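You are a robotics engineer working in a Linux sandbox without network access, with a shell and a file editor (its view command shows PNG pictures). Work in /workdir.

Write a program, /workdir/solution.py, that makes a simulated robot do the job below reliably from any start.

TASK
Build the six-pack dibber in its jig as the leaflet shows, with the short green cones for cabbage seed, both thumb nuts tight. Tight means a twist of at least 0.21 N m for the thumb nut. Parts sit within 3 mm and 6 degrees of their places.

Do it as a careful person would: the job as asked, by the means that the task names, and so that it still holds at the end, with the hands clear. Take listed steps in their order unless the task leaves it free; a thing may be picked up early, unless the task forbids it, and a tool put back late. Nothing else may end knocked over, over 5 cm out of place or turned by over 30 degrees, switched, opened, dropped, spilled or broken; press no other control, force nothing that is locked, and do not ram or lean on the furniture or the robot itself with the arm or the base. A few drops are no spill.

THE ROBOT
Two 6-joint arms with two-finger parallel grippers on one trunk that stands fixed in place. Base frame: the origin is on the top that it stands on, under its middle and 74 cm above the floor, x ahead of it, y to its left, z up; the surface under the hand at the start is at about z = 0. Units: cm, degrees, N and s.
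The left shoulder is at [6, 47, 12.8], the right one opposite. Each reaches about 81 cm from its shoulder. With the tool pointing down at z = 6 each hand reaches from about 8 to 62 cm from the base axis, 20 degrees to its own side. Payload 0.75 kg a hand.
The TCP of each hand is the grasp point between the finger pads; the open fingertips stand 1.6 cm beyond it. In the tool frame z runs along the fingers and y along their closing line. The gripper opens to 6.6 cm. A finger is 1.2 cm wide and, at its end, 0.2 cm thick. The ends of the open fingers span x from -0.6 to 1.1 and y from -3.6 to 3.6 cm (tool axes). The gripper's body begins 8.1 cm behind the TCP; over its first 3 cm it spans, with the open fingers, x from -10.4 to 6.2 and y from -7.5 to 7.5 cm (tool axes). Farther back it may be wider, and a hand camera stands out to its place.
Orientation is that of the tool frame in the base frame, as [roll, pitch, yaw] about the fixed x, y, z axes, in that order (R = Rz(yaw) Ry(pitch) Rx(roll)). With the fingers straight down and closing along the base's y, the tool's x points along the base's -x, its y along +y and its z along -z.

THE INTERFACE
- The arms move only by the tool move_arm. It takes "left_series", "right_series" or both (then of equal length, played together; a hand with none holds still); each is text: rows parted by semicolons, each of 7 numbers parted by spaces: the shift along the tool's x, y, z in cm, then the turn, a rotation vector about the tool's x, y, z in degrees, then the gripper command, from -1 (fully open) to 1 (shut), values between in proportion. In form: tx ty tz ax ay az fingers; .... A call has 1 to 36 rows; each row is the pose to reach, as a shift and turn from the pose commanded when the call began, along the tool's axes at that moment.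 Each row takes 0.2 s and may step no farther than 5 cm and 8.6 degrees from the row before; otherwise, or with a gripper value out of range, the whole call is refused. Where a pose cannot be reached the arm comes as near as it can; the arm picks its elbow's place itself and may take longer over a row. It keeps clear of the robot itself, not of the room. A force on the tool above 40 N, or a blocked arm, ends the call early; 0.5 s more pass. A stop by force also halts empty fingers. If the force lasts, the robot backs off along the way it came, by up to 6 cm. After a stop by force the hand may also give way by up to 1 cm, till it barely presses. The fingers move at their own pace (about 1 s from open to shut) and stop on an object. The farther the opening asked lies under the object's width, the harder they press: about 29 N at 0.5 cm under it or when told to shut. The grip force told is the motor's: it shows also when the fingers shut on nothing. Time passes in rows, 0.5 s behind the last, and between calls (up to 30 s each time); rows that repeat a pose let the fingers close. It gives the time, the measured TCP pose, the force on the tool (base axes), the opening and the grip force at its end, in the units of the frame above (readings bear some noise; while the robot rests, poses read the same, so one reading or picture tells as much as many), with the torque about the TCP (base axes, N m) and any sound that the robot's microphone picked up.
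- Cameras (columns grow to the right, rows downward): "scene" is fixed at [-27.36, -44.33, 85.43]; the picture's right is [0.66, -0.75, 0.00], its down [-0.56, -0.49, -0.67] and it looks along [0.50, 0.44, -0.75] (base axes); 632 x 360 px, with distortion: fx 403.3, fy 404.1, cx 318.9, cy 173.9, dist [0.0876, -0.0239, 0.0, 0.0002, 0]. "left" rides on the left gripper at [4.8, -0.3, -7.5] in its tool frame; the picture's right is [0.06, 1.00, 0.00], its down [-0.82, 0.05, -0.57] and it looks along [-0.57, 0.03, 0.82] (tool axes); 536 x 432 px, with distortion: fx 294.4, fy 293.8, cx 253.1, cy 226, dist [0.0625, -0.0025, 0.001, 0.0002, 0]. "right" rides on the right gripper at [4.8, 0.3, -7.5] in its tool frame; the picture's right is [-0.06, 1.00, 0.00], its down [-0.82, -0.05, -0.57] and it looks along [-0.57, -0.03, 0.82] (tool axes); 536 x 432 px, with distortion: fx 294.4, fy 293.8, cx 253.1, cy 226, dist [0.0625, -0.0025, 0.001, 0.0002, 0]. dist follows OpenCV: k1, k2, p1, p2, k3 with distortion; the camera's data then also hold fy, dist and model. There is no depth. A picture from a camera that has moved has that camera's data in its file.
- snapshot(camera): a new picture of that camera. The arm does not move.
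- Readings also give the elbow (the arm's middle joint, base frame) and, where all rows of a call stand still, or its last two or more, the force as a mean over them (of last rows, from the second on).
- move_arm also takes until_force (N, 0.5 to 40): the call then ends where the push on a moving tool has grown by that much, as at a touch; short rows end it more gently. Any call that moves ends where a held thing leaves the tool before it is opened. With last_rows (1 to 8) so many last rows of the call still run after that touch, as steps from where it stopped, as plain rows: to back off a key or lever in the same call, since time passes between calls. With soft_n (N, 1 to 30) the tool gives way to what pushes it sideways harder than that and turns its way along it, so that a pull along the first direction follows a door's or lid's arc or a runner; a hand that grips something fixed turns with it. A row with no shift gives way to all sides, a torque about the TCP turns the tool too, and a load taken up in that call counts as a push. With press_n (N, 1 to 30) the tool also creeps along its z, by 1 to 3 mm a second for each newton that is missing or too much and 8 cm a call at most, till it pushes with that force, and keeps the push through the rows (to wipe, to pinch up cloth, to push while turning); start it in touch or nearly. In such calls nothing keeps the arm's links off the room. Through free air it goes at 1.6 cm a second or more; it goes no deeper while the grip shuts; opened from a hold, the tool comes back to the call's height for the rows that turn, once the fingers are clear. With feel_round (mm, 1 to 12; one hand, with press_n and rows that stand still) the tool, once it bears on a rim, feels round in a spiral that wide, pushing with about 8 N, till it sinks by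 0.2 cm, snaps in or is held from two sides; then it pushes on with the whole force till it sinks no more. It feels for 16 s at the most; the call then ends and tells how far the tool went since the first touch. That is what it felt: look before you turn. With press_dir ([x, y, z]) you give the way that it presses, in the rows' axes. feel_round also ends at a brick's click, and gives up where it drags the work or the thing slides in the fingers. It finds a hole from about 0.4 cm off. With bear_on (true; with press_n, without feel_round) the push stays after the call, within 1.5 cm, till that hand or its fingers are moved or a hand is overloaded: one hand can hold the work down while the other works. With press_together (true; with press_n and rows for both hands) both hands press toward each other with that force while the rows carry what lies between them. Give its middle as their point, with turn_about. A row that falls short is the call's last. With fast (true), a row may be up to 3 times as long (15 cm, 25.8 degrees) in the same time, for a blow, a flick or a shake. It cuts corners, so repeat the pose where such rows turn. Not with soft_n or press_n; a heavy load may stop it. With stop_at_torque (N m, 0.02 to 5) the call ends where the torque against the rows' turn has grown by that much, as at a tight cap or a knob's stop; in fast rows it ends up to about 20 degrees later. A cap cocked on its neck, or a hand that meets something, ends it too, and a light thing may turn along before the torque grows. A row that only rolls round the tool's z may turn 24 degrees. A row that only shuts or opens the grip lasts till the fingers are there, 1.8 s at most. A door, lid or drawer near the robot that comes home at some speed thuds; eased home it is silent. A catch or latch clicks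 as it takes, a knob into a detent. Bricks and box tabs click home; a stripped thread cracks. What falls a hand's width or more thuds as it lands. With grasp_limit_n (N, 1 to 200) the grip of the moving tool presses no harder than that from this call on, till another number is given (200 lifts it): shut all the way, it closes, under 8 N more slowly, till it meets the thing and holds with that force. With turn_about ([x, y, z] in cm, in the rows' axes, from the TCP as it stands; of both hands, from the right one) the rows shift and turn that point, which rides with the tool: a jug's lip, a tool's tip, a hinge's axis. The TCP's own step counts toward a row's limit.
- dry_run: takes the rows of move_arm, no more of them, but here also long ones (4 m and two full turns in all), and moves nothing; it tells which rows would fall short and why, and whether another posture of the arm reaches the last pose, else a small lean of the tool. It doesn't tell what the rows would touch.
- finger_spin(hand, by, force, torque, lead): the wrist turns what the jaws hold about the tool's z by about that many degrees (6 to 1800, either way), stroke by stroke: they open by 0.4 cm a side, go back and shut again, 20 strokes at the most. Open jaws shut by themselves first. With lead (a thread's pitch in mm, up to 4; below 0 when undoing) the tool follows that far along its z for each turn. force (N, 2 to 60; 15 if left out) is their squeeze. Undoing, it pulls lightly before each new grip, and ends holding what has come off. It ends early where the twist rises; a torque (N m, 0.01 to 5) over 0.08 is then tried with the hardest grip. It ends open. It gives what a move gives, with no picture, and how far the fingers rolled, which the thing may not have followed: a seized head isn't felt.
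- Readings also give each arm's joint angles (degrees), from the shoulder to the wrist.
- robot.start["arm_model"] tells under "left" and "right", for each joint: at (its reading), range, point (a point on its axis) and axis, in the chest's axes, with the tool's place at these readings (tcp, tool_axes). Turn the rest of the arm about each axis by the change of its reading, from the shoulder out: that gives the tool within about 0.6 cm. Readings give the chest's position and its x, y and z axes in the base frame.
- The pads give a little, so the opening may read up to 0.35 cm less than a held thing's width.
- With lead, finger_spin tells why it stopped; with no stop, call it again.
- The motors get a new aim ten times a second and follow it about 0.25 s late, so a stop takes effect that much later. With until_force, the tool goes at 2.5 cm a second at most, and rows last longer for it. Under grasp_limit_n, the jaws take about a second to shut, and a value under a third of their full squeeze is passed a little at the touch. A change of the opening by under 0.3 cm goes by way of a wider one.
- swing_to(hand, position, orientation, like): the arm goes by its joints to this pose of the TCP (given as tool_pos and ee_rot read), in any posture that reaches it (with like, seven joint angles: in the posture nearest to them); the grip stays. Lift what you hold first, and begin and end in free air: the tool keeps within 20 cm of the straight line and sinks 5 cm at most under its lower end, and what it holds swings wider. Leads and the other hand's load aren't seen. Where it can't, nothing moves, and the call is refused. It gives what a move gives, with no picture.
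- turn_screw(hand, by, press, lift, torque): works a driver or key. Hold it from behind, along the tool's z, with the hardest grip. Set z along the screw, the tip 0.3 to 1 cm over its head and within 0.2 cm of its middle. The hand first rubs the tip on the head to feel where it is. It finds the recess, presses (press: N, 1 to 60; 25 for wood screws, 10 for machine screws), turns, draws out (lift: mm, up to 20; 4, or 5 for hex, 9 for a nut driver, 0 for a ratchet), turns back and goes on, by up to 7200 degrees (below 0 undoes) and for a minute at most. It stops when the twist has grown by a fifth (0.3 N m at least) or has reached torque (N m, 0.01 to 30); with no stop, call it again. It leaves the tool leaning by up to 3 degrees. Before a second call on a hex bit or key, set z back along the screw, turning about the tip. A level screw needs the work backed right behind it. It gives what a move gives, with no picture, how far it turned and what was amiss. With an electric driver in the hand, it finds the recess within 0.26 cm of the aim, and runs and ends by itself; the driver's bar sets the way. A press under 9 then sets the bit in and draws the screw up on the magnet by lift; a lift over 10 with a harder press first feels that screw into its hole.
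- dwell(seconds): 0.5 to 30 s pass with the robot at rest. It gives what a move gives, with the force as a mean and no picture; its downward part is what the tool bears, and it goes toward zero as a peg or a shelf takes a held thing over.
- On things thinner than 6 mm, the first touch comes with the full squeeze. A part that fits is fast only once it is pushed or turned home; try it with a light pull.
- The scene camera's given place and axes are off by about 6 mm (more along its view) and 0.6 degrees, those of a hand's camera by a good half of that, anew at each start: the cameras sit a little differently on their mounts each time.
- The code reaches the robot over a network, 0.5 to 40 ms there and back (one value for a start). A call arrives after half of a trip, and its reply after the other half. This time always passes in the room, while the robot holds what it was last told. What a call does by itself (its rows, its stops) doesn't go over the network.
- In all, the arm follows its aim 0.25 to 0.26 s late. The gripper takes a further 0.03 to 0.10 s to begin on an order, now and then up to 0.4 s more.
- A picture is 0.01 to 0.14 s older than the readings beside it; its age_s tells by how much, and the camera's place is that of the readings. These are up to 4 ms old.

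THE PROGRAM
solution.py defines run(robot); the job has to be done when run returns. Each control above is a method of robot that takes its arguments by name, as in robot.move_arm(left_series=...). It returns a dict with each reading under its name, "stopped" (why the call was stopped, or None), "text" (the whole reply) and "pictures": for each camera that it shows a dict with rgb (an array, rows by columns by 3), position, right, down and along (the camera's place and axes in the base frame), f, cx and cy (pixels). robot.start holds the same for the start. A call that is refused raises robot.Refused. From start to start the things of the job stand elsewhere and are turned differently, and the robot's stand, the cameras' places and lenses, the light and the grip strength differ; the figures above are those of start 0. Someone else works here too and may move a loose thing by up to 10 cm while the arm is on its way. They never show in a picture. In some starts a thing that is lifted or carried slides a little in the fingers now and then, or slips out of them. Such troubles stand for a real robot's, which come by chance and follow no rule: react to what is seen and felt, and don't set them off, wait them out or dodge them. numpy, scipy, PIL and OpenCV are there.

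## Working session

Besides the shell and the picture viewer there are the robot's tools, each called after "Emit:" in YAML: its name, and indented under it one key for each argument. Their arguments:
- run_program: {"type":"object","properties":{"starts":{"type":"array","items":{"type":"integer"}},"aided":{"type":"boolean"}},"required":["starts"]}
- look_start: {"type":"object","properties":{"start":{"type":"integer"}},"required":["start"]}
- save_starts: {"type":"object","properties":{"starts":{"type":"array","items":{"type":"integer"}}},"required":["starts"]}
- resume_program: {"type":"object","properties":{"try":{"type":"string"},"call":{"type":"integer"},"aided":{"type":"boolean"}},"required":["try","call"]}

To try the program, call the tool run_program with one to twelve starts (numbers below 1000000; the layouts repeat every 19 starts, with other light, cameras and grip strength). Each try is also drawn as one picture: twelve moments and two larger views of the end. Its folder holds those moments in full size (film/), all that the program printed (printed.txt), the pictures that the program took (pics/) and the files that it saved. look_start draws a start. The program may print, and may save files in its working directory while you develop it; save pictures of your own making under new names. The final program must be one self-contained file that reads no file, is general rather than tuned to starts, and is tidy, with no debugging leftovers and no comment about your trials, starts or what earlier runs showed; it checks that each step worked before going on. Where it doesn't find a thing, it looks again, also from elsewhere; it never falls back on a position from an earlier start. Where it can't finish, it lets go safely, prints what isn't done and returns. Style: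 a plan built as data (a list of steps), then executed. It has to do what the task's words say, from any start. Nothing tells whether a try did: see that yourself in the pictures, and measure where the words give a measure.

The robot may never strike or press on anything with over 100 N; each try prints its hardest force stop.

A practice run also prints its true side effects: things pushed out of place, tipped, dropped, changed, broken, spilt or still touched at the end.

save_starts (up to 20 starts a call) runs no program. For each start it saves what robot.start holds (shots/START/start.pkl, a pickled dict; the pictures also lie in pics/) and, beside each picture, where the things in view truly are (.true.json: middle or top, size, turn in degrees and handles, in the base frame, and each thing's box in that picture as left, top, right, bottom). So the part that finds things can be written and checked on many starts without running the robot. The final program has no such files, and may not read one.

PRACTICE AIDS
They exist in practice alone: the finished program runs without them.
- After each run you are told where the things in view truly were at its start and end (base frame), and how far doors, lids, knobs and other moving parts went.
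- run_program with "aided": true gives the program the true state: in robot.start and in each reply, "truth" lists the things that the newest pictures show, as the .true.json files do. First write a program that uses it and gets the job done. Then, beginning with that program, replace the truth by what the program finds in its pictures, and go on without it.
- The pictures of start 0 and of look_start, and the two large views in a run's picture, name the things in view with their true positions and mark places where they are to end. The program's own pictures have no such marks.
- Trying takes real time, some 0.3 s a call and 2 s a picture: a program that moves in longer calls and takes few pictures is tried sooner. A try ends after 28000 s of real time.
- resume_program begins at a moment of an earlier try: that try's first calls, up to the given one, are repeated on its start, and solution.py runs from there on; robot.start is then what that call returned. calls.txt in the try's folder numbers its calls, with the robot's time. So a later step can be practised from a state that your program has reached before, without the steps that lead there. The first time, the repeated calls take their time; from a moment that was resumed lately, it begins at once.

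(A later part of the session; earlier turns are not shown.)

```bash
cd /workdir; cat src/30_arm.py src/40_things.py
```

```text
# ---------------------------------------------------------------- moving

FRICTION = np.array([0.05, 0.62, 0.39, 0.14, 0.2, 0.13])
TRAVEL_STEP, APPROACH_STEP, FITTING_STEP = 3.0, 1.0, 0.4


class Setback(Exception):
    """A step did not work out; it may be tried again."""


MISHAPS = (Setback, ValueError, IndexError, cv2.error)


class Arm:
    """One arm in true coordinates: its readings are corrected by the joints' offsets, its aim for sag and friction."""

    def __init__(self, robot, name):
        self.robot, self.name = robot, name
        self.chain = self.nominal = Chain(1 if name == "right" else -1)
        self.offsets, self.slack, self.bias, self.friction = *np.zeros((3, 6)), FRICTION
        self.asked_opening, self.aim, self.aim_known = FINGER_OPEN, None, False
        self.take(robot.start)
        picture = robot.start["pictures"][name]
        self.mount = self.nominal_mount = inverse(self.nominal.pose(self.reading)) @ camera_pose(picture)
        self.bench_colour = np.median(picture["rgb"][:150].reshape(-1, 3), 0)
        self.guess_aim()

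    @property
    def joints(self):
        return self.reading + self.offsets

    @property
    def pose(self):
        return self.chain.pose(self.joints)

    def take(self, reply):
        rot = Rotation.from_euler("xyz", reply[self.name + "_ee_rot"], degrees=True).as_matrix()
        self.reading = self.nominal.joints(frame(reply[self.name + "_tool_pos"], rot))
        self.opening, self.twist = reply[self.name + "_width"], -rot[:, 2] @ reply[self.name + "_wrist_torque"]
        self.resting = reply[self.name + "_wrist_force"][2] > 12
        return reply

    def guess_aim(self):
        """After a stop the aim is known only from where the arm is."""
        self.aim, self.aim_known = self.reading + self.chain.sag(self.joints) + self.slack, False
        self.bias = np.zeros(6)

    def reset_aim(self):
        """In free air: makes the robot's aim the one that is reckoned with here, once the two have drifted apart."""
        if self.aim_known and abs(self.bias).max() < 1.2:
            return
        self.guess_aim()
        pose = self.nominal.pose(self.aim)
        angles = Rotation.from_matrix(pose[:3, :3]).as_euler("xyz", degrees=True)
        with suppress(self.robot.Refused):
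            self.take(self.robot.swing_to(hand=self.name, position=pose[:3, 3].tolist(), orientation=angles.tolist(),
                                          like=np.insert(self.aim, 2, 0).tolist()))
            self.aim_known = True

    def send(self, aims, **options):
        rows = to_row(inverse(self.nominal.pose(self.aim)) @ self.nominal.pose(aims))
        fingers = 1 - 2 * self.asked_opening / FINGER_OPEN
        series = ";".join(" ".join(f"{value:.4f}" for value in (*row, fingers)) for row in rows)
        try:
            reply = self.take(self.robot.move_arm(**{self.name + "_series": series}, **options))
        except self.robot.Refused as refusal:
            raise Setback(f"a move was refused: {refusal}") from refusal
        self.aim = aims[-1]
        if not reply["stopped"] and "out of reach" in reply["text"]:
            reply["stopped"] = "the arm fell short"
        if reply["stopped"]:
            self.guess_aim()
        return reply

    def follow(self, waypoints, step=TRAVEL_STEP, touching=False, **options):
        """Goes through joint waypoints by at most so many cm a row. Returns why it was stopped, or None."""
        knots = np.vstack([self.joints, waypoints])
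        path = np.vstack([knots[:1]] + [np.linspace(a, b, 21)[1:] for a, b in zip(knots, knots[1:])])
        poses = self.chain.pose(path)
        moves = to_row(inverse(poses[:-1]) @ poses[1:])
        rows = np.r_[0, np.cumsum(np.maximum(length(moves[:, :3]) / step, length(moves[:, 3:]) / 6.5) + 1e-9)]
        marks = np.linspace(0, rows[-1], int(rows[-1]) + 2)[1:]
        marks = np.r_[marks[:-1], rows[-1] - 0.3 * marks[0], rows[-1], rows[-1]]
        path = np.array([np.interp(marks, rows, joint) for joint in path.T]).T
        aims, previous, old_slack = [self.aim], knots[0], self.slack
        for joints, lead in zip(path, self.chain.sag(path)):
            self.slack = np.clip(self.slack + 10 * (joints - previous), -self.friction, self.friction)
            aim, previous = joints - self.offsets + lead + self.slack + self.bias, joints
            move = to_row(inverse(self.nominal.pose(aims[-1])) @ self.nominal.pose(aim))
            aims += list(np.linspace(aims[-1], aim, int(max(length(move[:3]) / 4.6, length(move[3:]) / 8)) + 2)[1:])
        for part in np.array_split(aims[1:], (len(aims) + 34) // 36):
            stopped = self.send(part, **options)["stopped"]
            if stopped:
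                return stopped
        if not touching:
            error = (path[-1] - self.joints) / max(abs(path[-1] - self.joints).max(), 1)
            reversal = (self.slack - old_slack) / self.friction * (rows[-1] < 1)
            self.bias = np.clip(self.bias + 0.45 * error, -2, 2)
            self.friction = np.clip(self.friction + 0.08 * error * reversal, 0.5 * FRICTION, 1.15 * FRICTION)
        return None

    def line(self, goal, step=APPROACH_STEP, **options):
        """Moves the tool straight to a pose."""
        start = self.pose
        move = to_row(inverse(start) @ goal)
        parts = np.linspace(0, 1, int(length(move[:3]) + length(move[3:]) / 5) + 2)[1:, None]
        return self.follow(self.chain.joints(start @ from_row(parts * move)), step, **options)

    def settle(self, goal, tolerance, points=(0, 0, FINGERTIP)):
        """Corrects till points of the tool are where the goal has them. Height counts half, less if the tool rests on a thing."""
        for tries in range(10):
            miss = length((apply(self.pose, points) - apply(goal, points)) * (1, 1, 0.25 if self.resting else 0.5)).mean()
            TRIES.append((tries, tolerance, miss, self.name, self.friction))
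            if miss < tolerance * (1 + self.resting) * 1.08 ** tries:
                return
            if tries > 1 and miss > 1 or self.line(goal):
                raise Setback("the hand does not get to its place")

    def feel_down(self, depth):
        """Presses straight down, and feels round for the way on wherever the held part bears on a rim."""
        lower = self.aim + self.chain.joints(shifted(self.pose, -depth * UP)) - self.joints
        way = unit((inverse(self.nominal.pose(self.aim)) @ self.nominal.pose(lower))[:3, 3])
        self.send(np.array([self.aim, self.aim]), press_n=6, press_dir=way.tolist(), feel_round=5)
        self.guess_aim()

    def set_fingers(self, opening):
        self.asked_opening = float(np.clip(opening, 0, FINGER_OPEN))
        self.send(np.array([self.aim, self.aim]))

    def mean_twist(self):
        """The torque against the tool's roll, over a few readings."""
        twists = [self.twist]
        for _ in range(3):
            self.send(self.aim[None])
            twists.append(self.twist)
        return np.mean(twists)

    def look(self):
        return View(self, self.robot.snapshot(camera=self.name)["pictures"][self.name])


# ---------------------------------------------------------------- the jig and what stands about

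PLATE_TOP, STUD_SHOULDER, STUD_TOP = 5.7, 13.5, 14.8
HOLES = [(x, y) for y in (-2.05, 2.05) for x in (0, -4.1, 4.1)]
STUDS = [(-7.4, 0), (7.4, 0)]
PLATE_CONTOURS = [Contour("face", corners(9, 4.25, PLATE_TOP), "white")] + [
    Contour("hole", ring(0.745, PLATE_TOP, hole), "white") for hole in HOLES]
LEAFLET_FACE = frame(rot=turn(0, 63))
LEAFLET_CONTOURS = [Contour("body", apply(LEAFLET_FACE, corners(21, 14.85, 0) + (0, 14.85, 0)), "paper")]
BLOCK_TOP = 6.2
BLOCK_HOLES = [(x, y) for x in (-6.9, -2.3, 2.3, 6.9) for y in (-2.3, 2.3)]
BLOCK_CONTOURS = [Contour("body", corners(9.5, 5, 0, BLOCK_TOP), "wood")] + [
    Contour("hole", ring(0.75, BLOCK_TOP, hole), "light") for hole in BLOCK_HOLES]
POLE = frame((0, 0, 8), turn(1, -14.6))
ROBOT_SOLIDS = [cylinder(frame(), 5, 4), cylinder(frame(), 4, 10), cylinder(POLE, 2.6, 55)] + [
    solid for foot in (frame((6, -47, 0)), frame((6, 47, 0)))
    for solid in (cylinder(foot, 10.5, 0.5), cylinder(foot, 6.5, 14), Solid(foot @ frame((-10, 0, 0)), 9, 6.5, 6))]
KEPT_FREE = [cylinder(frame(), 6.2, 5.5), cylinder(frame(), 5.2, 12), cylinder(POLE, 3.4, 55)] + [
    cylinder(frame((6, y, 0)), 11.4, 8.7) for y in (-47, 47)]
UNSEEN_SOLIDS = [Solid(frame((30, 0, 0)), 60, 60, 13), Solid(frame((60, 0, 0)), 24, 38, 26)]


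def stud_solids(jig):
    return [cylinder(jig @ frame((*stud, PLATE_TOP)), 0.4, STUD_TOP - PLATE_TOP) for stud in STUDS]


def jig_solids(jig):
    return [Solid(jig, 13.5, 6.5, 1), Solid(jig @ frame((0, 0, 4.5)), 9, 4.25, 1.2), *stud_solids(jig),
            *(Solid(jig @ frame((x, 0, 0)), 2, 5.4, 5.5) for x in (-8.3, 8.3))]


def leaflet_solids(leaflet):
    return [Solid(leaflet @ LEAFLET_FACE @ frame((0, 14.85, -8)), 21.3, 15.2, 8.2)]


def on_bench(x, y, yaw):
    return frame((x, y, 0), turn(2, yaw))


def box_pattern(half_x, half_y, border):
    """Counts a rectangle for and a border around it against."""
    return lambda x, y: 2 * ((abs(x) < half_x) & (abs(y) < half_y)) - (
        (abs(x) < half_x + border) & (abs(y) < half_y + border))


def plate_pattern(x, y):
    to_hole = np.min([np.hypot(x - hole[0], y - hole[1]) for hole in HOLES], 0)
    return box_pattern(8.5, 4, 0)(x, y) * (to_hole > 1.1) - (to_hole < 0.6)


def leaflet_pattern(x, y):
    """The lower margin of the sheet, seen from the bench in front of it."""
    return 2 * ((abs(x) < 21) & (y > 0) & (y < 2.5)) - ((abs(x) < 25) & (abs(y) < 2.5))


def find_plate(view, like=None):
    """The jig's pose as one view has it, and its trace; None if the plate does not show."""
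    chart = Chart((0, -32), (62, 32))
    score, yaw = chart.match(chart.merge([view], "paper", PLATE_TOP)[0], plate_pattern, 10, np.arange(0, 180, 6))
    for _, x, y, yaw in chart.peaks(score, yaw, 0.45, 3, 3):
        guess = on_bench(x, y, yaw)
        if like is not None and guess[:3, 0] @ like[:3, 0] < 0:
            guess = on_bench(x, y, yaw + 180)
        pose, share, (trace,) = fit([view], PLATE_CONTOURS, guess, np.repeat((3, 6), 3), reaches=(7, 5, 3, 2, 2))
        if share > 0.7 and trace.sought.sum() > 150:
            return pose, trace
    return None


def calibrate(arms, traces, jig):
    """Fits each arm's joint offsets, shoulder and camera mount, and the jig's pose, to all the traces of the plate."""
    doubt = np.r_[5, 5, 8, np.tile(np.repeat((3, 0.4, 0, 0.35, 0.4), (6, 5, 1, 3, 3)), 2)]
    traces = [trace for arm in arms for trace in traces if trace.view.arm is arm]
    readings = [np.array([t.view.reading for t in traces if t.view.arm is arm]).reshape(-1, 6) for arm in arms]
    owner = np.repeat(np.arange(len(traces)), [len(trace.points) for trace in traces])
    points = np.concatenate([np.c_[trace.points, np.ones(len(trace.points))] for trace in traces])
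    lines = np.concatenate([trace.lines for trace in traces])

    def errors(x):
        values = x * doubt
        cameras = np.concatenate([
            Chain(arm.nominal.side, own[6:12]).pose(reading + own[:6]) @ arm.nominal_mount @ from_row(own[12:])
            for arm, reading, own in zip(arms, readings, values[3:].reshape(2, -1))])
        seen = np.einsum("nij,nj->ni", (inverse(cameras) @ jig @ on_bench(*values[:3]))[owner, :3], points)
        return np.sum(seen * lines, -1) / seen[:, 2]

    x = np.zeros(len(doubt))
    for noise in (6, 0.6):
        x = solve(errors, x, traces, noise)
    for arm, own in zip(arms, (x * doubt)[3:].reshape(2, -1)):
        arm.offsets, arm.chain = own[:6], Chain(arm.nominal.side, own[6:12])
        arm.mount = arm.nominal_mount @ from_row(own[12:])
    return jig @ on_bench(*(x * doubt)[:3]), np.median(abs(errors(x)))


def find_leaflet(views, solids):
    chart = Chart((5, -60), (100, 60), 0.5)
    score, yaw = chart.match(chart.merge(views, "paper", 0.5, solids)[0], leaflet_pattern, 26, np.arange(-150, -29, 3))
    for _, x, y, yaw in chart.peaks(score, yaw, 0.3, 5, 1):
        return fit(views, LEAFLET_CONTOURS, on_bench(x, y, yaw), (2, 2, 0, 0, 0, 3), solids, (12, 7, 4))[0]
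    return None


def find_block(views, solids, jig, known=None):
    """The pose of the block with the long cones. It takes good views to overrule a known pose."""
    if known is not None and fit(views, BLOCK_CONTOURS, known, (0.1, 0.1, 0, 0, 0, 1), solids)[1] > 0.3:
        return known
    chart = Chart((-15, -60), (75, 60), 0.5)
    wood = chart.merge(views, "wood", BLOCK_TOP, solids)[0]
    score, yaw = chart.match(wood, box_pattern(9.5, 5, 2), 14, np.arange(0, 180, 4))
    score[length(chart.grid - jig[:2, 3]) < 12] = 0
    for _, x, y, yaw in chart.peaks(score, yaw, 0.3, 5, 12):
        pose, share, _ = fit(views, BLOCK_CONTOURS, on_bench(x, y, yaw), (1, 1, 0, 0, 0, 4), solids)
        if share > (0.35 if known is None else 0.6):
            return pose
    return known
```

```bash
cd /workdir; cat src/45_parts.py src/50_routes.py
```

```text
# ---------------------------------------------------------------- the parts

Grip = namedtuple("Grip", "tool width tilt cost seats")
Grip.__doc__ = "The tool's pose in the part's frame, and whether the part can be fitted from there."
Sign = namedtuple("Sign", "z pattern yaws least postures")
Sign.__doc__ = "How a part shows on a chart at a height, the least answer that counts, and its poses about that spot."


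def grips(spots, width, overshoot, tilts, seats=(1, 0), easy_tilt=30):
    """Grips with the fingertips so far beyond a spot, tilted about their closing line but reaching no lower.

    Those with a tilt in the range of seats will do for fitting the part.
    """
    holds = []
    for spot in spots:
        for tilt in tilts:
            rise = max(0, 0.55 * abs(np.sin(np.radians(tilt))) - overshoot * (1 - np.cos(np.radians(tilt))))
            tool = frame(spot + rise * UP, turn(1, tilt) @ POINTING_DOWN) @ frame((-0.3, 0, overshoot - FINGERTIP))
            holds.append(Grip(tool, width, tilt, (tilt / easy_tilt) ** 2 + (spot[0] / 2.2) ** 2, seats[0] <= tilt <= seats[1]))
    return holds


def disc_pattern(hole, radius, border):
    return lambda x, y: 2 * ((np.hypot(x, y) < radius) & (np.hypot(x, y) >= hole)) - (np.hypot(x, y) < radius + border)


class Kind:
    """A kind of part. Its pieces are (half x, half y, bottom, top); round kinds turn freely about their z.

    Rests are poses in which it stays on the bench; from a tipping it falls into one of them.
    A tube is the same from both ends, and shows by its sides when it lies.
    """

    def __init__(self, name, count, shade, is_round, pieces, contours, signs, holds, rests=(frame(),), tippings=(), tube=None):
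        self.name, self.count, self.shade, self.is_round = name, count, shade, is_round
        self.pieces, self.contours, self.signs, self.grips, self.tube = pieces, contours, signs, holds, tube
        self.height = max(piece[3] for piece in pieces)
        self.turns = frame(rot=turn(2, np.arange(0, 360, 15 if is_round else 180)))
        if tube:
            self.turns = np.r_[self.turns, self.tilted(self.turns, 180)]
        self.skin = np.concatenate([ring(x, z, count=8) if is_round else corners(x * part, y, z)
                                    for x, y, *ends in pieces for z in ends for part in ((1,) if is_round else (1, 0.6, 0.2))])
        self.rests, self.tippings = self.grounded(rests), self.grounded(tippings)

    def grounded(self, poses):
        """The poses shifted onto the bench at the origin."""
        return [shifted(pose, -apply(pose, self.skin)[:, 2].min() * UP - self.middle(pose) * (1, 1, 0)) for pose in poses]

    def spheres(self):
        """Rows of x, y, z and radius that about cover the part."""
        x, y = np.max(self.pieces, 0)[:2]
        radius = y if self.is_round else self.height / 2 + 0.2
        spots = [np.linspace(-max(half - radius, 0), max(half - radius, 0), int(np.ceil(half / radius - 1e-6)))
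                 for half in (x, y, self.height / 2)]
        return np.array([(a, b, c + self.height / 2, radius) for a in spots[0] for b in spots[1] for c in spots[2]])

    def middle(self, pose):
        return apply(pose, (0, 0, self.height / 2))

    def tilted(self, pose, degrees):
        middle = frame((0, 0, self.height / 2))
        return pose @ middle @ frame(rot=turn(1, degrees)) @ inverse(middle)

    def fit(self, views, guess, doubt, solids=(), reaches=(7, 4, 2, 2)):
        """Fits the part, turning it about its middle. Returns its pose and the share of its outline that fits."""
        middle = frame((0, 0, self.height / 2))
        contours = self.tube if self.tube and lean(guess) > 45 else self.contours
        contours = [contour._replace(points=contour.points - middle[:3, 3]) for contour in contours]
        doubt = np.multiply(doubt, (1, 1, 1, 1, 1, not self.is_round))
        pose, share, _ = fit(views, contours, guess @ middle, doubt, solids, reaches)
        return pose @ inverse(middle), share

    def locate(self, views, guess, shift, solids):
        """Fits a part that is at rest; one that stands on the bench comes out upright, one sunk into things fits ill."""
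        doubt = (shift, shift, shift, 6, 0 if self.tube else 6, 4)
        pose, share = self.fit(views, guess, doubt, solids) if lean(guess) > 0 else (guess, 0)
        if lean(pose) < 14 and abs(self.middle(pose)[2] - self.height / 2) < 0.6 or lean(guess) == 0:
            upright = self.fit(views, on_bench(*apply(pose, (0, 0, 0.8 * self.height))[:2], heading(pose[:3, 0])),
                               (shift, shift, 0.04, 0, 0, 3), solids)
            if self.is_round or upright[1] > share - 0.15:
                pose, share = upright
        skin = apply(pose, self.skin)
        sunk = min([skin[:, 2].min()] + [solid.distance(skin).min() for solid in solids]) < -0.6
        return levelled(pose) if self.is_round and lean(pose) > 0 else pose, 0 if sunk else share


def best_fit(fits):
    return max(fits, key=lambda result: result[1])


def levelled(pose):
    """The same pose of a round thing, turned about its axis till its y is level."""
    return frame(pose[:3, 3], turn(2, heading(pose[:3, 2])) @ turn(1, lean(pose)))


def attitudes(yaws, pitches=(0,), rolls=(0,)):
    return frame(rot=np.array([turn(2, yaw) @ turn(1, pitch) @ turn(0, roll) for yaw in yaws for pitch in pitches for roll in rolls]))


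def bar(name, shade, half_width, height, overshoot):
    rounded = np.concatenate([corners(x - inset, half_width - inset, z, height - z)
                              for x in (9, 7.5, 6) for inset, z in ((0.1, 0), (0.03, 0.03), (0, 0.1))])
    contours = [Contour("body", rounded, shade)] + [Contour("hole", ring(0.5, height, stud), "light") for stud in STUDS]
    postures = attitudes([0], (0, -7, 7, -15, 15, -25, 25), (0, -15, 15, -40, 40, -65, 65, -90, 90)) @ frame(-height * UP)
    signs = [Sign(z, box_pattern(9, half_width, 1), np.arange(0, 180, 4), 0.3, postures) for z in (height, 4, 6.5, 9)]
    holds = grips([(x, 0, height / 2) for x in (0, -2, 2, -4, 4)], 2 * half_width, overshoot, np.arange(-45, 46, 5), (-35, 35))
    edgewise = [grip._replace(tool=frame(height / 2 * UP, turn(0, roll)) @ grip.tool, cost=grip.cost + 3) for roll in (-90, 90)
                for grip in grips([(x, 0, half_width - 0.4) for x in (0, -3, 3)], height, 0.6, np.arange(-30, 31, 15))]
    return Kind(name, 1, shade, False, [(9, half_width, 0, height)], contours, signs, holds + edgewise,
                attitudes((0, 90)), attitudes((0, 45, 90, 135), rolls=(-39, 39)))


FALLEN_CONE = np.concatenate([attitudes(range(0, 360, 15), (0, 20, 38, 51, 64, 76, 90, 110, 180)) @ frame(-z * UP) for z in (3.5, 2.7)])
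CONE = Kind("short cone", 6, "green", True, [(1.05, 1.05, 3, 4), (0.7, 0.7, 1.5, 3), (0.3, 0.3, 0.4, 1.5)],
            [Contour("body", np.r_[ring(1.05, 3), ring(1.05, 4)], "greenish"),
             Contour("body", np.r_[ring(0.7, 3), ring(0.7, 1.7), ring(0.08, 0)], "greenish")],
            [Sign(z, disc_pattern(0, 1.0, 0), [0], 0.55, FALLEN_CONE) for z in (3.5, 2.3, 1.1, 6.6, 9.2)],
            grips([(0, 0, 3.5)], 2.1, 0.6, np.arange(-75, 76, 5), (-75, 75))
            + [grip._replace(cost=grip.cost + 2) for grip in grips([(0, 0, 3.5)], 2.1, 0.27, np.arange(-105, 106, 15), (-75, 75))]
            + grips([(0, 0, 1.9)], 1.4, 0.18, (-120, -105, -90, -75, 75, 90, 105, 120))
            + grips([(0, 0, 2.15)], 1.4, 0.4, (-165, -150, -135, 135, 150, 165), easy_tilt=70),
            attitudes(range(0, 360, 45), [76]), attitudes(range(0, 360, 45), [115]))
KEEPER = bar("keeper plate", "blue", 2.8, 1.2, 0.35)
HANDLE = bar("handle", "brown", 1.2, 2.0, 0.6)
SPACER = Kind("spacer", 2, "grey", True, [(1, 1, 0, 4)],
              [Contour("face", ring(1, 4), "light"), Contour("hole", ring(0.48, 4), "light")],
              [Sign(4, disc_pattern(0.45, 1, 0.5), [0], 0.3, frame([-4 * UP])),
               Sign(1.6, box_pattern(1.8, 0.7, 0.8), np.arange(0, 180, 15), 0.4, frame([(-2, 0, -0.6)], turn(1, 90)))],
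              grips([(0, 0, 3)], 2.0, 0.9, np.arange(-60, 61, 5), (-25, 50))
              + grips([(0, 0, 2.7)], 2.0, 0.35, (-90, -75, -60, -50, -40, 40, 50, 60, 75, 90)),
              [frame(), *attitudes(range(0, 180, 45), [90])], tube=[Contour("body", np.r_[ring(1, 0), ring(1, 4)], "light")])
NUT = Kind("thumb nut", 2, "black", True, [(1.6, 1.6, 0.6, 1.8), (0.9, 0.9, 0, 0.6)],
           [Contour("body", np.r_[ring(1.56, 0.65), ring(1.53, 1.75)], "dark"), Contour("hole", ring(0.39, 1.8), "light"),
            Contour("body", np.r_[ring(0.9, 0), ring(0.9, 0.65)], "dark"), Contour("hole", ring(0.39, 0), "light")],
           [Sign(1.3, disc_pattern(0, 1.5, 1.2), [0], 0.3, np.r_[
               shifted(attitudes([0], (0, 180)), -0.4 * UP), attitudes(range(0, 360, 30), (35, 90))] @ frame(-0.9 * UP))],
           grips([(0, 0, 1.2)], 3.2, 0.55, (-45, -35, -27, -20, -13, 0, 13, 20, 27, 35, 45), (-20, 20), 10)
           + grips([(0, 0, 1.2)], 3.2, 0.55, (-60, 60), easy_tilt=30)
           + grips([(0, 0, 0.6)], 3.2, 0.25, (-150, -135, -120, 120, 135, 150), easy_tilt=70),
           [frame(), *attitudes(range(0, 360, 45), [90])])
NUT_OVERTURNED = frame((0, 0, 2.4), turn(1, 180))
KINDS = [CONE, KEEPER, SPACER, HANDLE, NUT]
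SLIDING = [KEEPER, SPACER, HANDLE]


class Part:
    def __init__(self, kind, pose):
        self.kind, self.pose, self.seat = kind, pose, None

    @property
    def middle(self):
        return self.kind.middle(self.pose)

    def solids(self, alike=False):
        return [Solid(self.pose @ frame((0, 0, bottom)), x, y, top - bottom, x * self.kind.is_round, alike)
                for x, y, bottom, top in self.kind.pieces]

    def distance(self, point):
        return min(solid.distance(point) for solid in self.solids())


def fill(views, kind, poses, solids):
    """How much of the part's shade the views show where it would be at each pose."""
    points = apply(poses, (kind.skin - (0, 0, kind.height / 2)) * 0.85 + (0, 0, kind.height / 2))
    total = weights = 0
    for view in views:
        camera = view.camera
        shown = view.shows(points.reshape(-1, 3), camera, solids).reshape(points.shape[:2])
        total = total + shown * view.shade(kind.shade, view.colours(view.pixels(points, camera)))
        weights = weights + shown
    return (total / np.maximum(weights, 1)).mean(-1) - np.maximum(-points[..., 2].min(-1), 0)


def likeliest(views, kind, guesses, solids):
    """The few poses near the guesses that fill the part's shade best, by ever finer random search."""
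    rng, middle = np.random.default_rng(0), frame((0, 0, kind.height / 2))
    for spread in (1.0, 0.7, 0.35):
        nudges = from_row(spread * rng.normal(0, (0.5, 0.5, 0.5, 10, 10, 0), (700, 6)))
        tries = guesses[np.arange(len(nudges)) % len(guesses)] @ middle @ nudges @ inverse(middle)
        guesses = tries[np.argsort(-fill(views, kind, tries, solids))[:int(20 * spread)]]
    return guesses[:3]


def showing(views, spot, solids):
    """The nearest views that show a spot."""
    return sorted((view for view in views if view.shows(spot[None], view.camera, solids)[0]),
                  key=lambda view: length(view.camera[:3, 3] - spot))[:8]


def seek(views, kind, chart, solids, known):
    """The parts of a kind that the views show on a chart, other than the known parts; the surest first."""
    peaks, found = [], []
    for sign in kind.signs:
        image = chart.merge(views, kind.shade, sign.z, solids)[0]
        score, yaw = chart.match(image, sign.pattern, 3 if kind.is_round else 11, sign.yaws)
        peaks += [(*peak, sign) for peak in chart.peaks(score, yaw, sign.least, 1.8, kind.count + 3)]
    for score, x, y, yaw, sign in sorted(peaks, key=lambda peak: -peak[0]):
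        spot, sure = np.array([x, y, sign.z]), known + [part for _, share, part in found if share > 0.7]
        about = [solid for solid in solids if solid.distance(spot) < 25]
        if any(part.distance(spot) < 1 for part in sure) or any(solid.distance(spot) < 0 for solid in about):
            continue
        near = showing(views, spot, about)
        if len(near) < 2 or any(solid.distance(spot) < 0.15 for solid in KEPT_FREE):
            continue
        guesses = frame(spot, turn(2, yaw)) @ sign.postures
        fits = [kind.locate(near, guesses[0], 0.5, about)]
        if fits[0][1] < (0.7 if kind.is_round else 0.88):
            others = likeliest(near, kind, guesses, about) if len(guesses) > 30 else guesses[1:]
            fits += [kind.locate(near, guess, 0.4, about) for guess in others]
        if kind is NUT:
            fits.append(kind.locate(near, best_fit(fits)[0] @ NUT_OVERTURNED, 0.4, about))
        pose, share = best_fit(fits)
        DEBUG and print(kind.name, round(score, 2), spot, len(near), round(share, 2), kind.middle(pose), lean(pose).round())
        if share > 0.45:
            found.append((share + score / 2 + 0.03 * len(near) + 0.25 * (lean(pose) == 0), share, Part(kind, pose)))
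        if share > 0.88 and kind.count == 1:
            break
    parts = []
    for _, _, part in sorted(found, key=lambda entry: -entry[0]):
        if all(other.distance(part.middle) > 0.6 for other in known + parts):
            parts.append(part)
    return parts


# ---------------------------------------------------------------- routes and viewpoints

TRAVEL_ROOM = 3.0


def room(chain, joints, spheres, solids):
    """The distance of each sphere of an arm from the bench, the solids and, for the hand, the upper arm."""
    centres, radii = chain.spheres(joints, spheres)
    out, upper_arm = centres - chain.shoulder, unit(centres[..., -1:, :] - chain.shoulder)
    own = length(out - np.clip(np.sum(out * upper_arm, -1), 0, UPPER_ARM)[..., None] * upper_arm) - 4
    own[..., len(spheres):] = np.inf
    return np.min([centres[..., 2], own] + [solid.distance(centres) for solid in solids], 0) - radii


def raised(joints, degrees):
    """The arm swung up at the shoulder, the hand kept about as it points."""
    return np.clip(joints + np.array([0, -1, 0, 0, 1, 0]) * degrees, np.minimum(JOINT_LOW, joints),
                   np.maximum(JOINT_HIGH, joints))


def climb(chain, joints, rise):
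    """Waypoints straight up while the arm reaches, then up by the shoulder at about a degree for each cm."""
    steps = np.arange(1.0, rise + 0.5)
    upright = chain.joints(shifted(chain.pose(joints), steps[:, None] * UP))
    count = int(np.cumprod(within_limits(upright) & (abs(upright - joints).max(-1) < 60)).sum())
    waypoints = list(upright[:count][::-3][::-1])
    return waypoints + ([raised(([joints] + waypoints)[-1], rise - count)] if count < len(steps) else [])


def densely(knots):
    """Joint angles every two degrees along waypoints."""
    return np.vstack([np.linspace(a, b, int(abs(b - a).max() / 2) + 2) for a, b in zip(knots, knots[1:])])


def route(chain, start, goal, spheres, solids):
    """Joint waypoints that keep their distance, which may only be less close to both ends."""
    rng, rises = np.random.default_rng(0), (0, 4, 8, 13, 19, 26)
    ups, downs = [climb(chain, start, rise) for rise in rises], [climb(chain, goal, rise)[::-1] for rise in rises]
    options = [ups[a] + downs[b] + [goal] for a, b in sorted(np.ndindex(len(rises), len(rises)), key=sum)]
    for a, b in rng.integers(0, 4, (60, 2)):
        detour = np.clip((start + goal) / 2 + rng.normal((0, -25, 20, 0, 0, 0), 20), JOINT_LOW, JOINT_HIGH)
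        options.append(ups[a] + [detour] + downs[b] + [goal])
    best, best_spare = None, -np.inf
    for option in options:
        path = densely([start] + option)
        free = room(chain, path, spheres, solids).min(-1)
        gone = np.r_[0, np.cumsum(length(np.diff(chain.pose(path)[:, :3, 3], axis=0)))]
        spare = (free - np.minimum(TRAVEL_ROOM, np.minimum(free[0] + np.maximum(gone - 5, 0) / 3,
                                                           free[-1] + np.maximum(gone[-1] - gone - 5, 0) / 3))).min()
        if spare > -0.15:
            return option
        if spare > best_spare and free.min() > min(1.0, free[0], free[-1]) - 0.3:
            best, best_spare = option, spare
    if best is None:
        raise Setback("there is no clear way for the arm")
    return best


def viewpoints(arm, target, distances, solids, hiding, rng):
    """Joint angles from which the hand camera sees the target points."""
    tries = 4000
    towards = turn(2, rng.uniform(0, 360, tries)) @ turn(1, 180 - 42 * np.sqrt(rng.random(tries)))
    cameras = frame(target.mean(0) - rng.uniform(*distances, (tries, 1)) * towards[:, :, 2],
                    towards @ turn(2, rng.uniform(0, 360, tries)) @ turn(0, -18))
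    joints = arm.chain.joints(cameras @ inverse(arm.mount))
    usable = within_limits(joints) & within_limits(joints + 6) & within_limits(joints - 6) & (abs(joints[:, 3]) < 65)
    joints, eyes = joints[usable], cameras[usable, :3, 3]
    usable = room(arm.chain, joints, hand_spheres(FINGER_OPEN), solids).min(-1) > TRAVEL_ROOM + 1
    for solid in hiding:
        usable &= np.array([solid.hides(eye, target).mean() < 0.3 for eye in eyes], bool)
    return joints[usable]


def unlikeness(joints, other):
    return length((joints - other) * (1, 1, 1, 1, 1, 0.4))


def most_unlike(joints, count):
    """So many of the sets of joint angles, as unlike each other as can be."""
    chosen = []
    while len(chosen) < min(count, len(joints)):
        chosen.append(joints[np.min([unlikeness(joints, other) for other in chosen or [joints.mean(0)]], 0).argmax()])
    return sorted(chosen, key=lambda angles: angles[5])
```

```bash
cd /workdir; cat src/55_grasps.py src/70_job.py
```

```text
# ---------------------------------------------------------------- choosing how to carry a part

LOOK_BACK, LIFT, PLAY, RELAY_COST = 7.0, 3.0, 1.0, 3.0
Goal = namedtuple("Goal", "pose hover drop seat")
Goal.__doc__ = "Where a part is to be; how high above that its way down begins and it is let go; its seat, if any."
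Carry = namedtuple("Carry", "cost part arm grip take goal")
Carry.__doc__ = "The next move of a part: take is its present pose, turned about its axis to suit the grip."


def strain(arm, tools, spheres, solids):
    """The cost of taking the tool through poses (first axis): infinite if out of reach or in collision."""
    joints = arm.chain.joints(tools)
    usable = (within_limits(joints) & (joints[..., 2] - arm.offsets[2] > 25)).all(0) & (np.ptp(joints, axis=0) < 45).all(-1)
    cost = np.full(usable.shape, np.inf)
    if usable.any():
        joints, spot = joints[:, usable], tools[0][usable][0, :3, 3]
        solids = [solid for solid in solids if solid.distance(spot) < 16 + 4 * solid.half[2]]
        need = np.r_[0.07 + 0.045 * (FINGERTIP - spheres[:, 2]), [2.0] * 8]
        spare = (room(arm.chain, joints, spheres, solids) / need).min((0, 2))
        elbow, roll, bend, spin = np.moveaxis(joints[..., 2:] - (max(arm.offsets[2], 0), 0, 0, 0), -1, 0)
        excess = np.stack([(48 - elbow) / 12, (39 - elbow) / 4, (elbow - 150) / 12, (abs(roll) - 50) / 30,
                           (bend - 110) / 12, (35 - bend) / 12, (abs(spin) - 60) / 130])
        crowding = 2 * np.maximum(3.5 / np.maximum(spare, 1) - 1, 0)
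        cost[usable] = np.where(spare > 1, crowding + (np.maximum(excess, 0).max(1) ** 2).sum(0), np.inf)
    return cost


def grip_costs(arms, kind, pose, rises, backs, solids):
    """For each arm, turn of the part and grip: the cost of being there, so much higher and so much farther back."""
    tools = (pose @ kind.turns)[:, None] @ np.array([grip.tool for grip in kind.grips])
    tools = np.array([shifted(tools, rise * UP) for rise in rises] + [tools @ frame(-back * UP) for back in backs])
    widths, costs = np.array([grip.width for grip in kind.grips]), np.zeros((len(arms), *tools.shape[1:3]))
    for cost, arm in zip(costs, arms):
        for width in set(widths):
            cost[:, widths == width] = strain(arm, tools[:, :, widths == width], hand_spheres(width + PLAY), solids)
    return costs


def lift_from(pose):
    """How far a part goes straight up when it is taken; one that may hang on the studs has to come off them."""
    return max(STUD_TOP + 0.6 - pose[2, 3], LIFT) if pose[2, 3] > PLATE_TOP + 1.5 else LIFT


def way_down(goal):
    return np.linspace(goal.drop, goal.hover, int((goal.hover - goal.drop) / 2.5) + 2)


def plan_carry(arms, parts, goals, solids, rests, dislike):
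    """Shares out the goals among the parts and returns the best move to make now, if need be to one of the rests.

    solids(part) lists all that is in the way of that part; rests() lists free places on the bench;
    dislike is an added cost for each arm, turn of the part and grip.
    """
    kind = parts[0].kind
    own = np.array([grip.cost for grip in kind.grips])
    unfit = np.array([0 if grip.seats else np.inf for grip in kind.grips])

    def taking(pose, part):
        return grip_costs(arms, kind, pose, (0, lift_from(pose)), (LOOK_BACK / 3, LOOK_BACK), solids(part)) + own + dislike

    def putting(goal):
        costs = grip_costs(arms, kind, goal.pose, way_down(goal), (), solids(parts[0] if len(parts) == 1 else None))
        return costs.min(1) + (0 if goal.seat is None else unfit)

    def table(takes, puts):
        return np.array([[(take.min(1) + put).min() for put in puts] for take in takes])

    takes, puts = [taking(part.pose, part) for part in parts], [putting(goal) for goal in goals]
    totals, stops = table(takes, puts)[:, None], list(goals)
    if totals[:, 0][linear_sum_assignment(np.minimum(totals[:, 0], 99))].max() > 2 * RELAY_COST:
        stops += rests()
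        puts += [putting(rest) for rest in stops[len(goals):]]
        onward = table([taking(rest.pose, parts[0]) for rest in stops[len(goals):]], puts) + RELAY_COST
        if onward.size:
            direct, between = onward[:, :len(goals)], onward[:, len(goals):]
            remaining = np.minimum(direct, (between[:, :, None] + direct).min(1))
            totals = np.concatenate([totals, table(takes, puts[len(goals):])[:, :, None] + remaining], 1)
    p, g = min(zip(*linear_sum_assignment(np.minimum(totals.min(1), 99))), key=lambda pair: totals[pair[0], :, pair[1]].min())
    via = totals[p, :, g].argmin()
    stop = len(goals) + via - 1 if via else g
    costs = takes[p] + puts[stop][:, None]
    a, t, h = np.unravel_index(costs.argmin(), costs.shape)
    return Carry(totals[p, via, g], parts[p], arms[a], kind.grips[h], parts[p].pose @ kind.turns[t], stops[stop])


def free_rests(kind, poses, solids):
    """Places on the bench for a part in such poses, with room about them and where both hands can best reach."""
    spots = np.array([(x, y, 1) for x in range(14, 53, 2) for y in range(-30, 31, 2)], float)
    span = np.hypot(spots[:, 0] - 6, abs(spots[:, 1]) + 47)
    rests = []
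    for rest in poses:
        points = spots[:, None] + apply(rest, kind.spheres()[:, :3])
        free = np.min([solid.distance(points).min(1) for solid in solids], 0) - kind.spheres()[0, 3]
        merit = np.where(free > 1.5, np.minimum(free, 7) - 0.6 * np.maximum(span - 51, 0), -np.inf)
        for _ in range(2 if lean(rest) else 4):
            if np.isfinite(merit.max()):
                spot = spots[merit.argmax()]
                rests.append(Goal(shifted(rest, spot - UP), LIFT, 0.1, None))
                merit[length(spots - spot) < 12] = -np.inf
    return rests


def plan_nudge(arms, part, solids, rng):
    """A push with shut fingers that takes a part out into the open: the arm, the 'grip' it begins at, and the shift."""
    skin, spheres = apply(part.pose, part.kind.skin), hand_spheres(0)
    least = min(0.1, *(solid.distance(skin).min() for solid in solids)) - 0.1
    pushes = []
    for way in turn(2, np.arange(0, 360, 15))[:, :, 0]:
        for shift in way * np.arange(1.0, 7)[:, None]:
            if min(solid.distance(skin + shift).min() for solid in solids) < least:
                break
            pushes.append((min(5, *(solid.distance(part.middle + shift + 2 * UP) for solid in solids))
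                           + 0.1 * length(shift) - 0.1 * length(part.middle + shift - (30, 0, 0)) + 0.7 * rng.random(), shift))
    slants, asides = 45 * rng.random(500), rng.uniform(-0.6, 0.6, (500, 1))
    hands = frame(rot=turn(2, rng.uniform(0, 360, 500)) @ turn(1, slants) @ turn(2, rng.uniform(0, 360, 500)) @ POINTING_DOWN)
    for _, shift in sorted((push for push in pushes if length(push[1]) > 1.5), key=lambda push: -push[0]):
        way = unit(shift)
        start = part.middle + way * (((skin - part.middle) @ way).min() - 0.8)
        start[2] = (skin[:, 2].min() + part.middle[2]) / 2 + 0.1
        if min(solid.distance(start) for solid in solids) < 0:
            continue
        tools = shifted(hands, start + asides * np.cross(UP, way)) @ frame((-0.3, 0, -FINGERTIP))
        path = np.array([shifted(tools, share * (shift + way)) for share in (0, 0.5, 1)] + [tools @ frame(-LOOK_BACK * UP)])
        hidden = np.maximum(-tools[:, :3, 0] @ way, 0)
        costs = np.array([strain(arm, path, spheres, solids) + slants / 20 + 2 * hidden + 3 * abs(asides[:, 0]) for arm in arms])
        a, t = np.unravel_index(costs.argmin(), costs.shape)
        if np.isfinite(costs[a, t]) and part.distance(tools[t, :3, 3]) > 0.4:
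            return arms[a], Grip(inverse(part.pose) @ tools[t], -PLAY, 0, 0, False), shift + way
    raise Setback(f"no hand gets at the {part.kind.name}")


# ---------------------------------------------------------------- the bench

PARKED = np.array([0.0, -22, 95, 0, 102, 0])
SURVEY = np.array([[7, 4, 82, -16, 106, -56], [85, -38, 118, -29, 111, -73], [29, 11, 52, -14, 102, -140],
                   [91, -21, 95, -20, 72, -149], [104, -14, 83, 5, 112, 76], [39, -11, 90, 24, 69, 142],
                   [34, 14, 50, 38, 98, 121], [22, 18, 46, 36, 107, 111]], float)
SEEN = 0.55
PITCH, NUT_HOME = 0.125, 13.9


def seats(jig, kind):
    """Where the parts of a kind go."""
    if kind is CONE:
        return [Goal(jig @ frame((*hole, PLATE_TOP - 3)), 3.8, 0.4, i) for i, hole in enumerate(HOLES)]
    z, drop = {KEEPER: (6.7, 0.2), SPACER: (7.9, 0.2), HANDLE: (11.9, 0.2), NUT: (STUD_TOP - 0.15, -0.3)}[kind]
    return [Goal(jig @ frame((*spot, z)), STUD_TOP + 0.6 - z, drop, i)
            for i, spot in enumerate(STUDS if kind.is_round else [(0, 0)])]


class Bench:
    """What is known of the bench, and the ways to learn more and to move the arms over it."""

    def __init__(self, robot):
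        self.arms = [Arm(robot, "left"), Arm(robot, "right")]
        self.jig = self.leaflet = self.block = None
        self.views, self.plate_traces, self.parts = [], [], []
        self.rng, self.setbacks = np.random.default_rng(0), 0

    def fixtures(self):
        solids = ROBOT_SOLIDS + (jig_solids(self.jig) if self.jig is not None else [])
        return solids + (leaflet_solids(self.leaflet) if self.leaflet is not None else [])

    def hiding(self):
        """The known things that are not parts."""
        return self.fixtures() + ([Solid(self.block, 9.5, 5, BLOCK_TOP)] if self.block is not None else [])

    def in_sight(self, but=None):
        return self.hiding() + [solid for part in self.parts if part is not but
                                for solid in part.solids(but is not None and part.kind is but.kind)]

    def obstacles(self, but=None):
        solids = self.in_sight(but) + KEPT_FREE + (UNSEEN_SOLIDS[1:] if self.leaflet is None else [])
        return solids + ([Solid(self.block, 8.2, 3.6, BLOCK_TOP + 1)] if self.block is not None else UNSEEN_SOLIDS[:1])

    def loose(self, kind):
        return [part for part in self.parts if part.kind is kind and part.seat is None]

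    def seated(self, kind):
        return [part for part in self.parts if part.kind is kind and part.seat is not None]

    def missing(self, kind):
        return kind.count - sum(part.kind is kind for part in self.parts)

    def free_seats(self, kind):
        return [goal for goal in seats(self.jig, kind) if goal.seat not in [part.seat for part in self.seated(kind)]]

    def travel(self, arm, goal, opening=None, part=None, held=None):
        """Takes an arm to joint angles, with the other arm out of the way; held is the part's pose in the hand."""
        for other in self.arms:
            if other is not arm and abs(other.joints - PARKED).max() > 12:
                self.drive(other, PARKED)
        self.drive(arm, goal, opening, part, held)

    def drive(self, arm, goal, opening=None, part=None, held=None):
        spheres = hand_spheres(arm.opening)
        if opening is not None:
            spheres = np.r_[spheres, hand_spheres(opening)]
        if part is not None:
            load = part.kind.spheres()
            spheres = np.r_[spheres, np.c_[apply(held, load[:, :3]), load[:, 3]]]
        waypoints = route(arm.chain, arm.joints, goal, spheres, self.obstacles(part))
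        arm.reset_aim()
        arm.asked_opening = arm.asked_opening if opening is None else opening
        stopped = arm.follow(waypoints)
        if stopped:
            raise Setback(stopped)

    def look_from(self, arm, places):
        views = []
        for joints in places:
            self.travel(arm, joints, FINGER_OPEN)
            views.append(arm.look())
        return views

    def viewpoints(self, arm, target, distances, hiding=()):
        return viewpoints(arm, target, distances, self.obstacles(), hiding, self.rng)

    def survey(self):
        """Views of the whole bench; from the second time on, from somewhat other places."""
        views, varied = [], bool(self.views)
        for arm in self.arms:
            places = np.clip(SURVEY + varied * self.rng.normal(0, (8, 2, 2, 8, 4, 25), SURVEY.shape), JOINT_LOW, JOINT_HIGH)
            free = room(arm.chain, places, hand_spheres(FINGER_OPEN), self.obstacles()).min(-1) > TRAVEL_ROOM
            views += self.look_from(arm, np.where(free[:, None], places, SURVEY))
        return views

    def look_about(self, spot):
        arm, target = self.arms[int(spot[1] < 0)], ring(3, spot[2], spot, 8)
        places = self.viewpoints(arm, target, (24, 34), [solid for solid in self.hiding() if solid.distance(target).min() > 0.3])
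        return self.look_from(arm, most_unlike(places, 5)) or self.survey()

    def follow_plate(self, views):
        """The plate has some play in the jig. Tells whether the views show where it is now."""
        solids = stud_solids(self.jig) + [solid for part in self.parts for solid in part.solids()]
        pose, share, traces = fit(views, PLATE_CONTOURS, self.jig, (0.15, 0.15, 0, 0, 0, 0.7), solids)
        LOG_TEXT("plate %.2f %d %s" % (share, sum(trace.sought.sum() for trace in traces), to_row(inverse(self.jig) @ pose)))
        SHOTS.append(("plate", views[0], -1, pose, share, self.jig, TAP and TAP.n))
        if share < 0.7 or sum(trace.sought.sum() for trace in traces) < 80:
            return False
        for part in self.parts:
            if part.seat is not None:
                part.pose = pose @ inverse(self.jig) @ part.pose
        self.jig = pose
        return True

    def sight_plate(self, arm, like):
        """Looks steeply down on the plate, with the arm in a posture like the given one."""
        middle = apply(self.jig, (0, 0, PLATE_TOP))
        places = self.viewpoints(arm, middle[None], (21, 27))
        slants = angle_between((arm.chain.pose(places) @ arm.mount)[:, :3, 3] - middle, UP)
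        for joints in places[np.argsort(unlikeness(places, like) + 2 * slants)[:40:15]]:
            if self.follow_plate(self.look_from(arm, [joints])):
                return

    def review(self, views):
        """Brings all that is loose up to date with new views."""
        self.block = find_block(views, self.fixtures(), self.jig, self.block)
        for part in [part for part in self.parts if part.seat is None]:
            near = showing(views, part.middle, self.in_sight(part))
            if len(near) > 1 and part.kind.locate(near, part.pose, 0.02, self.in_sight(part))[1] < SEEN - 0.1:
                self.parts.remove(part)
        chart = Chart((-24, -58), (72, 58))
        for kind in KINDS:
            if self.missing(kind):
                solids = self.hiding() + [solid for part in self.parts if part.seat is not None for solid in part.solids()]
                self.parts += seek(views, kind, chart, solids, self.parts)[:self.missing(kind)]
        LOG_PARTS(self, views)

    def search(self, part, spot):
        """Looks for a part that is not where it should be: in the free seats, about a spot, then everywhere."""
        self.parts.remove(part)
        part.seat, views = None, self.look_about(spot)
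        for goal in self.free_seats(part.kind):
            top = apply(goal.pose, (0, 0, part.kind.height))
            if any(other.distance(top) < 1 for other in self.loose(part.kind)):
                continue
            near = showing(views, top + UP, [])
            if near and (self.check_seat(part, goal, near) or part.kind is not CONE and self.check_studs(part, goal, near)):
                self.parts.append(part)
                break
        self.review(views)
        if any(self.missing(kind) for kind in KINDS):
            self.review(self.survey() + views)

    def check_seat(self, part, goal, views):
        """Takes the part as seated if the views show it so. A nut may be anywhere along its thread."""
        kind, travel = part.kind, goal.pose[2, 3] - NUT_HOME if part.kind is NUT else 0
        pose, share = best_fit(kind.fit(views, shifted(goal.pose, -depth * UP), (0.1, 0.1, 0.15, 0.7, 0.7, 0.7), self.in_sight(part))
                               for depth in np.arange(0, travel + 0.1, 0.375))
        seat = shifted(goal.pose, -np.clip(goal.pose[2, 3] - pose[2, 3], 0, travel) * UP)
        LOG("placed", views[0], kind, pose, share, goal.pose)
        miss = length(kind.middle(pose) - kind.middle(seat))
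        if share < SEEN + 0.2 * (kind is CONE) or miss > (0.37 if kind is NUT else 0.5) or lean(pose) > 6:
            return False
        part.pose, part.seat = seat, goal.seat
        return True

    def check_studs(self, part, goal, views):
        """Takes the part as loose on the studs if the views show it stuck on its way down them, or perched on top."""
        kind = part.kind
        rises = np.arange(goal.hover - 1.9, 0.4, -0.7) if kind in SLIDING else [0.15]
        guesses = [kind.tilted(shifted(goal.pose, rise * UP), tilt) for rise in rises for tilt in (0, -5, 5)[:3 - 2 * kind.is_round]]
        doubt = (0.1, 0.1, 0.3, 2, 2, 0.7) if kind in SLIDING else (0.4, 0.4, 0.1, 4, 4, 0)
        pose, share = best_fit(kind.fit(views[:4], guess, doubt, self.in_sight(part)) for guess in guesses)
        LOG("stuck", views[0], kind, pose, share, goal.pose)
        if share > SEEN:
            part.pose = pose
        return share > SEEN
```

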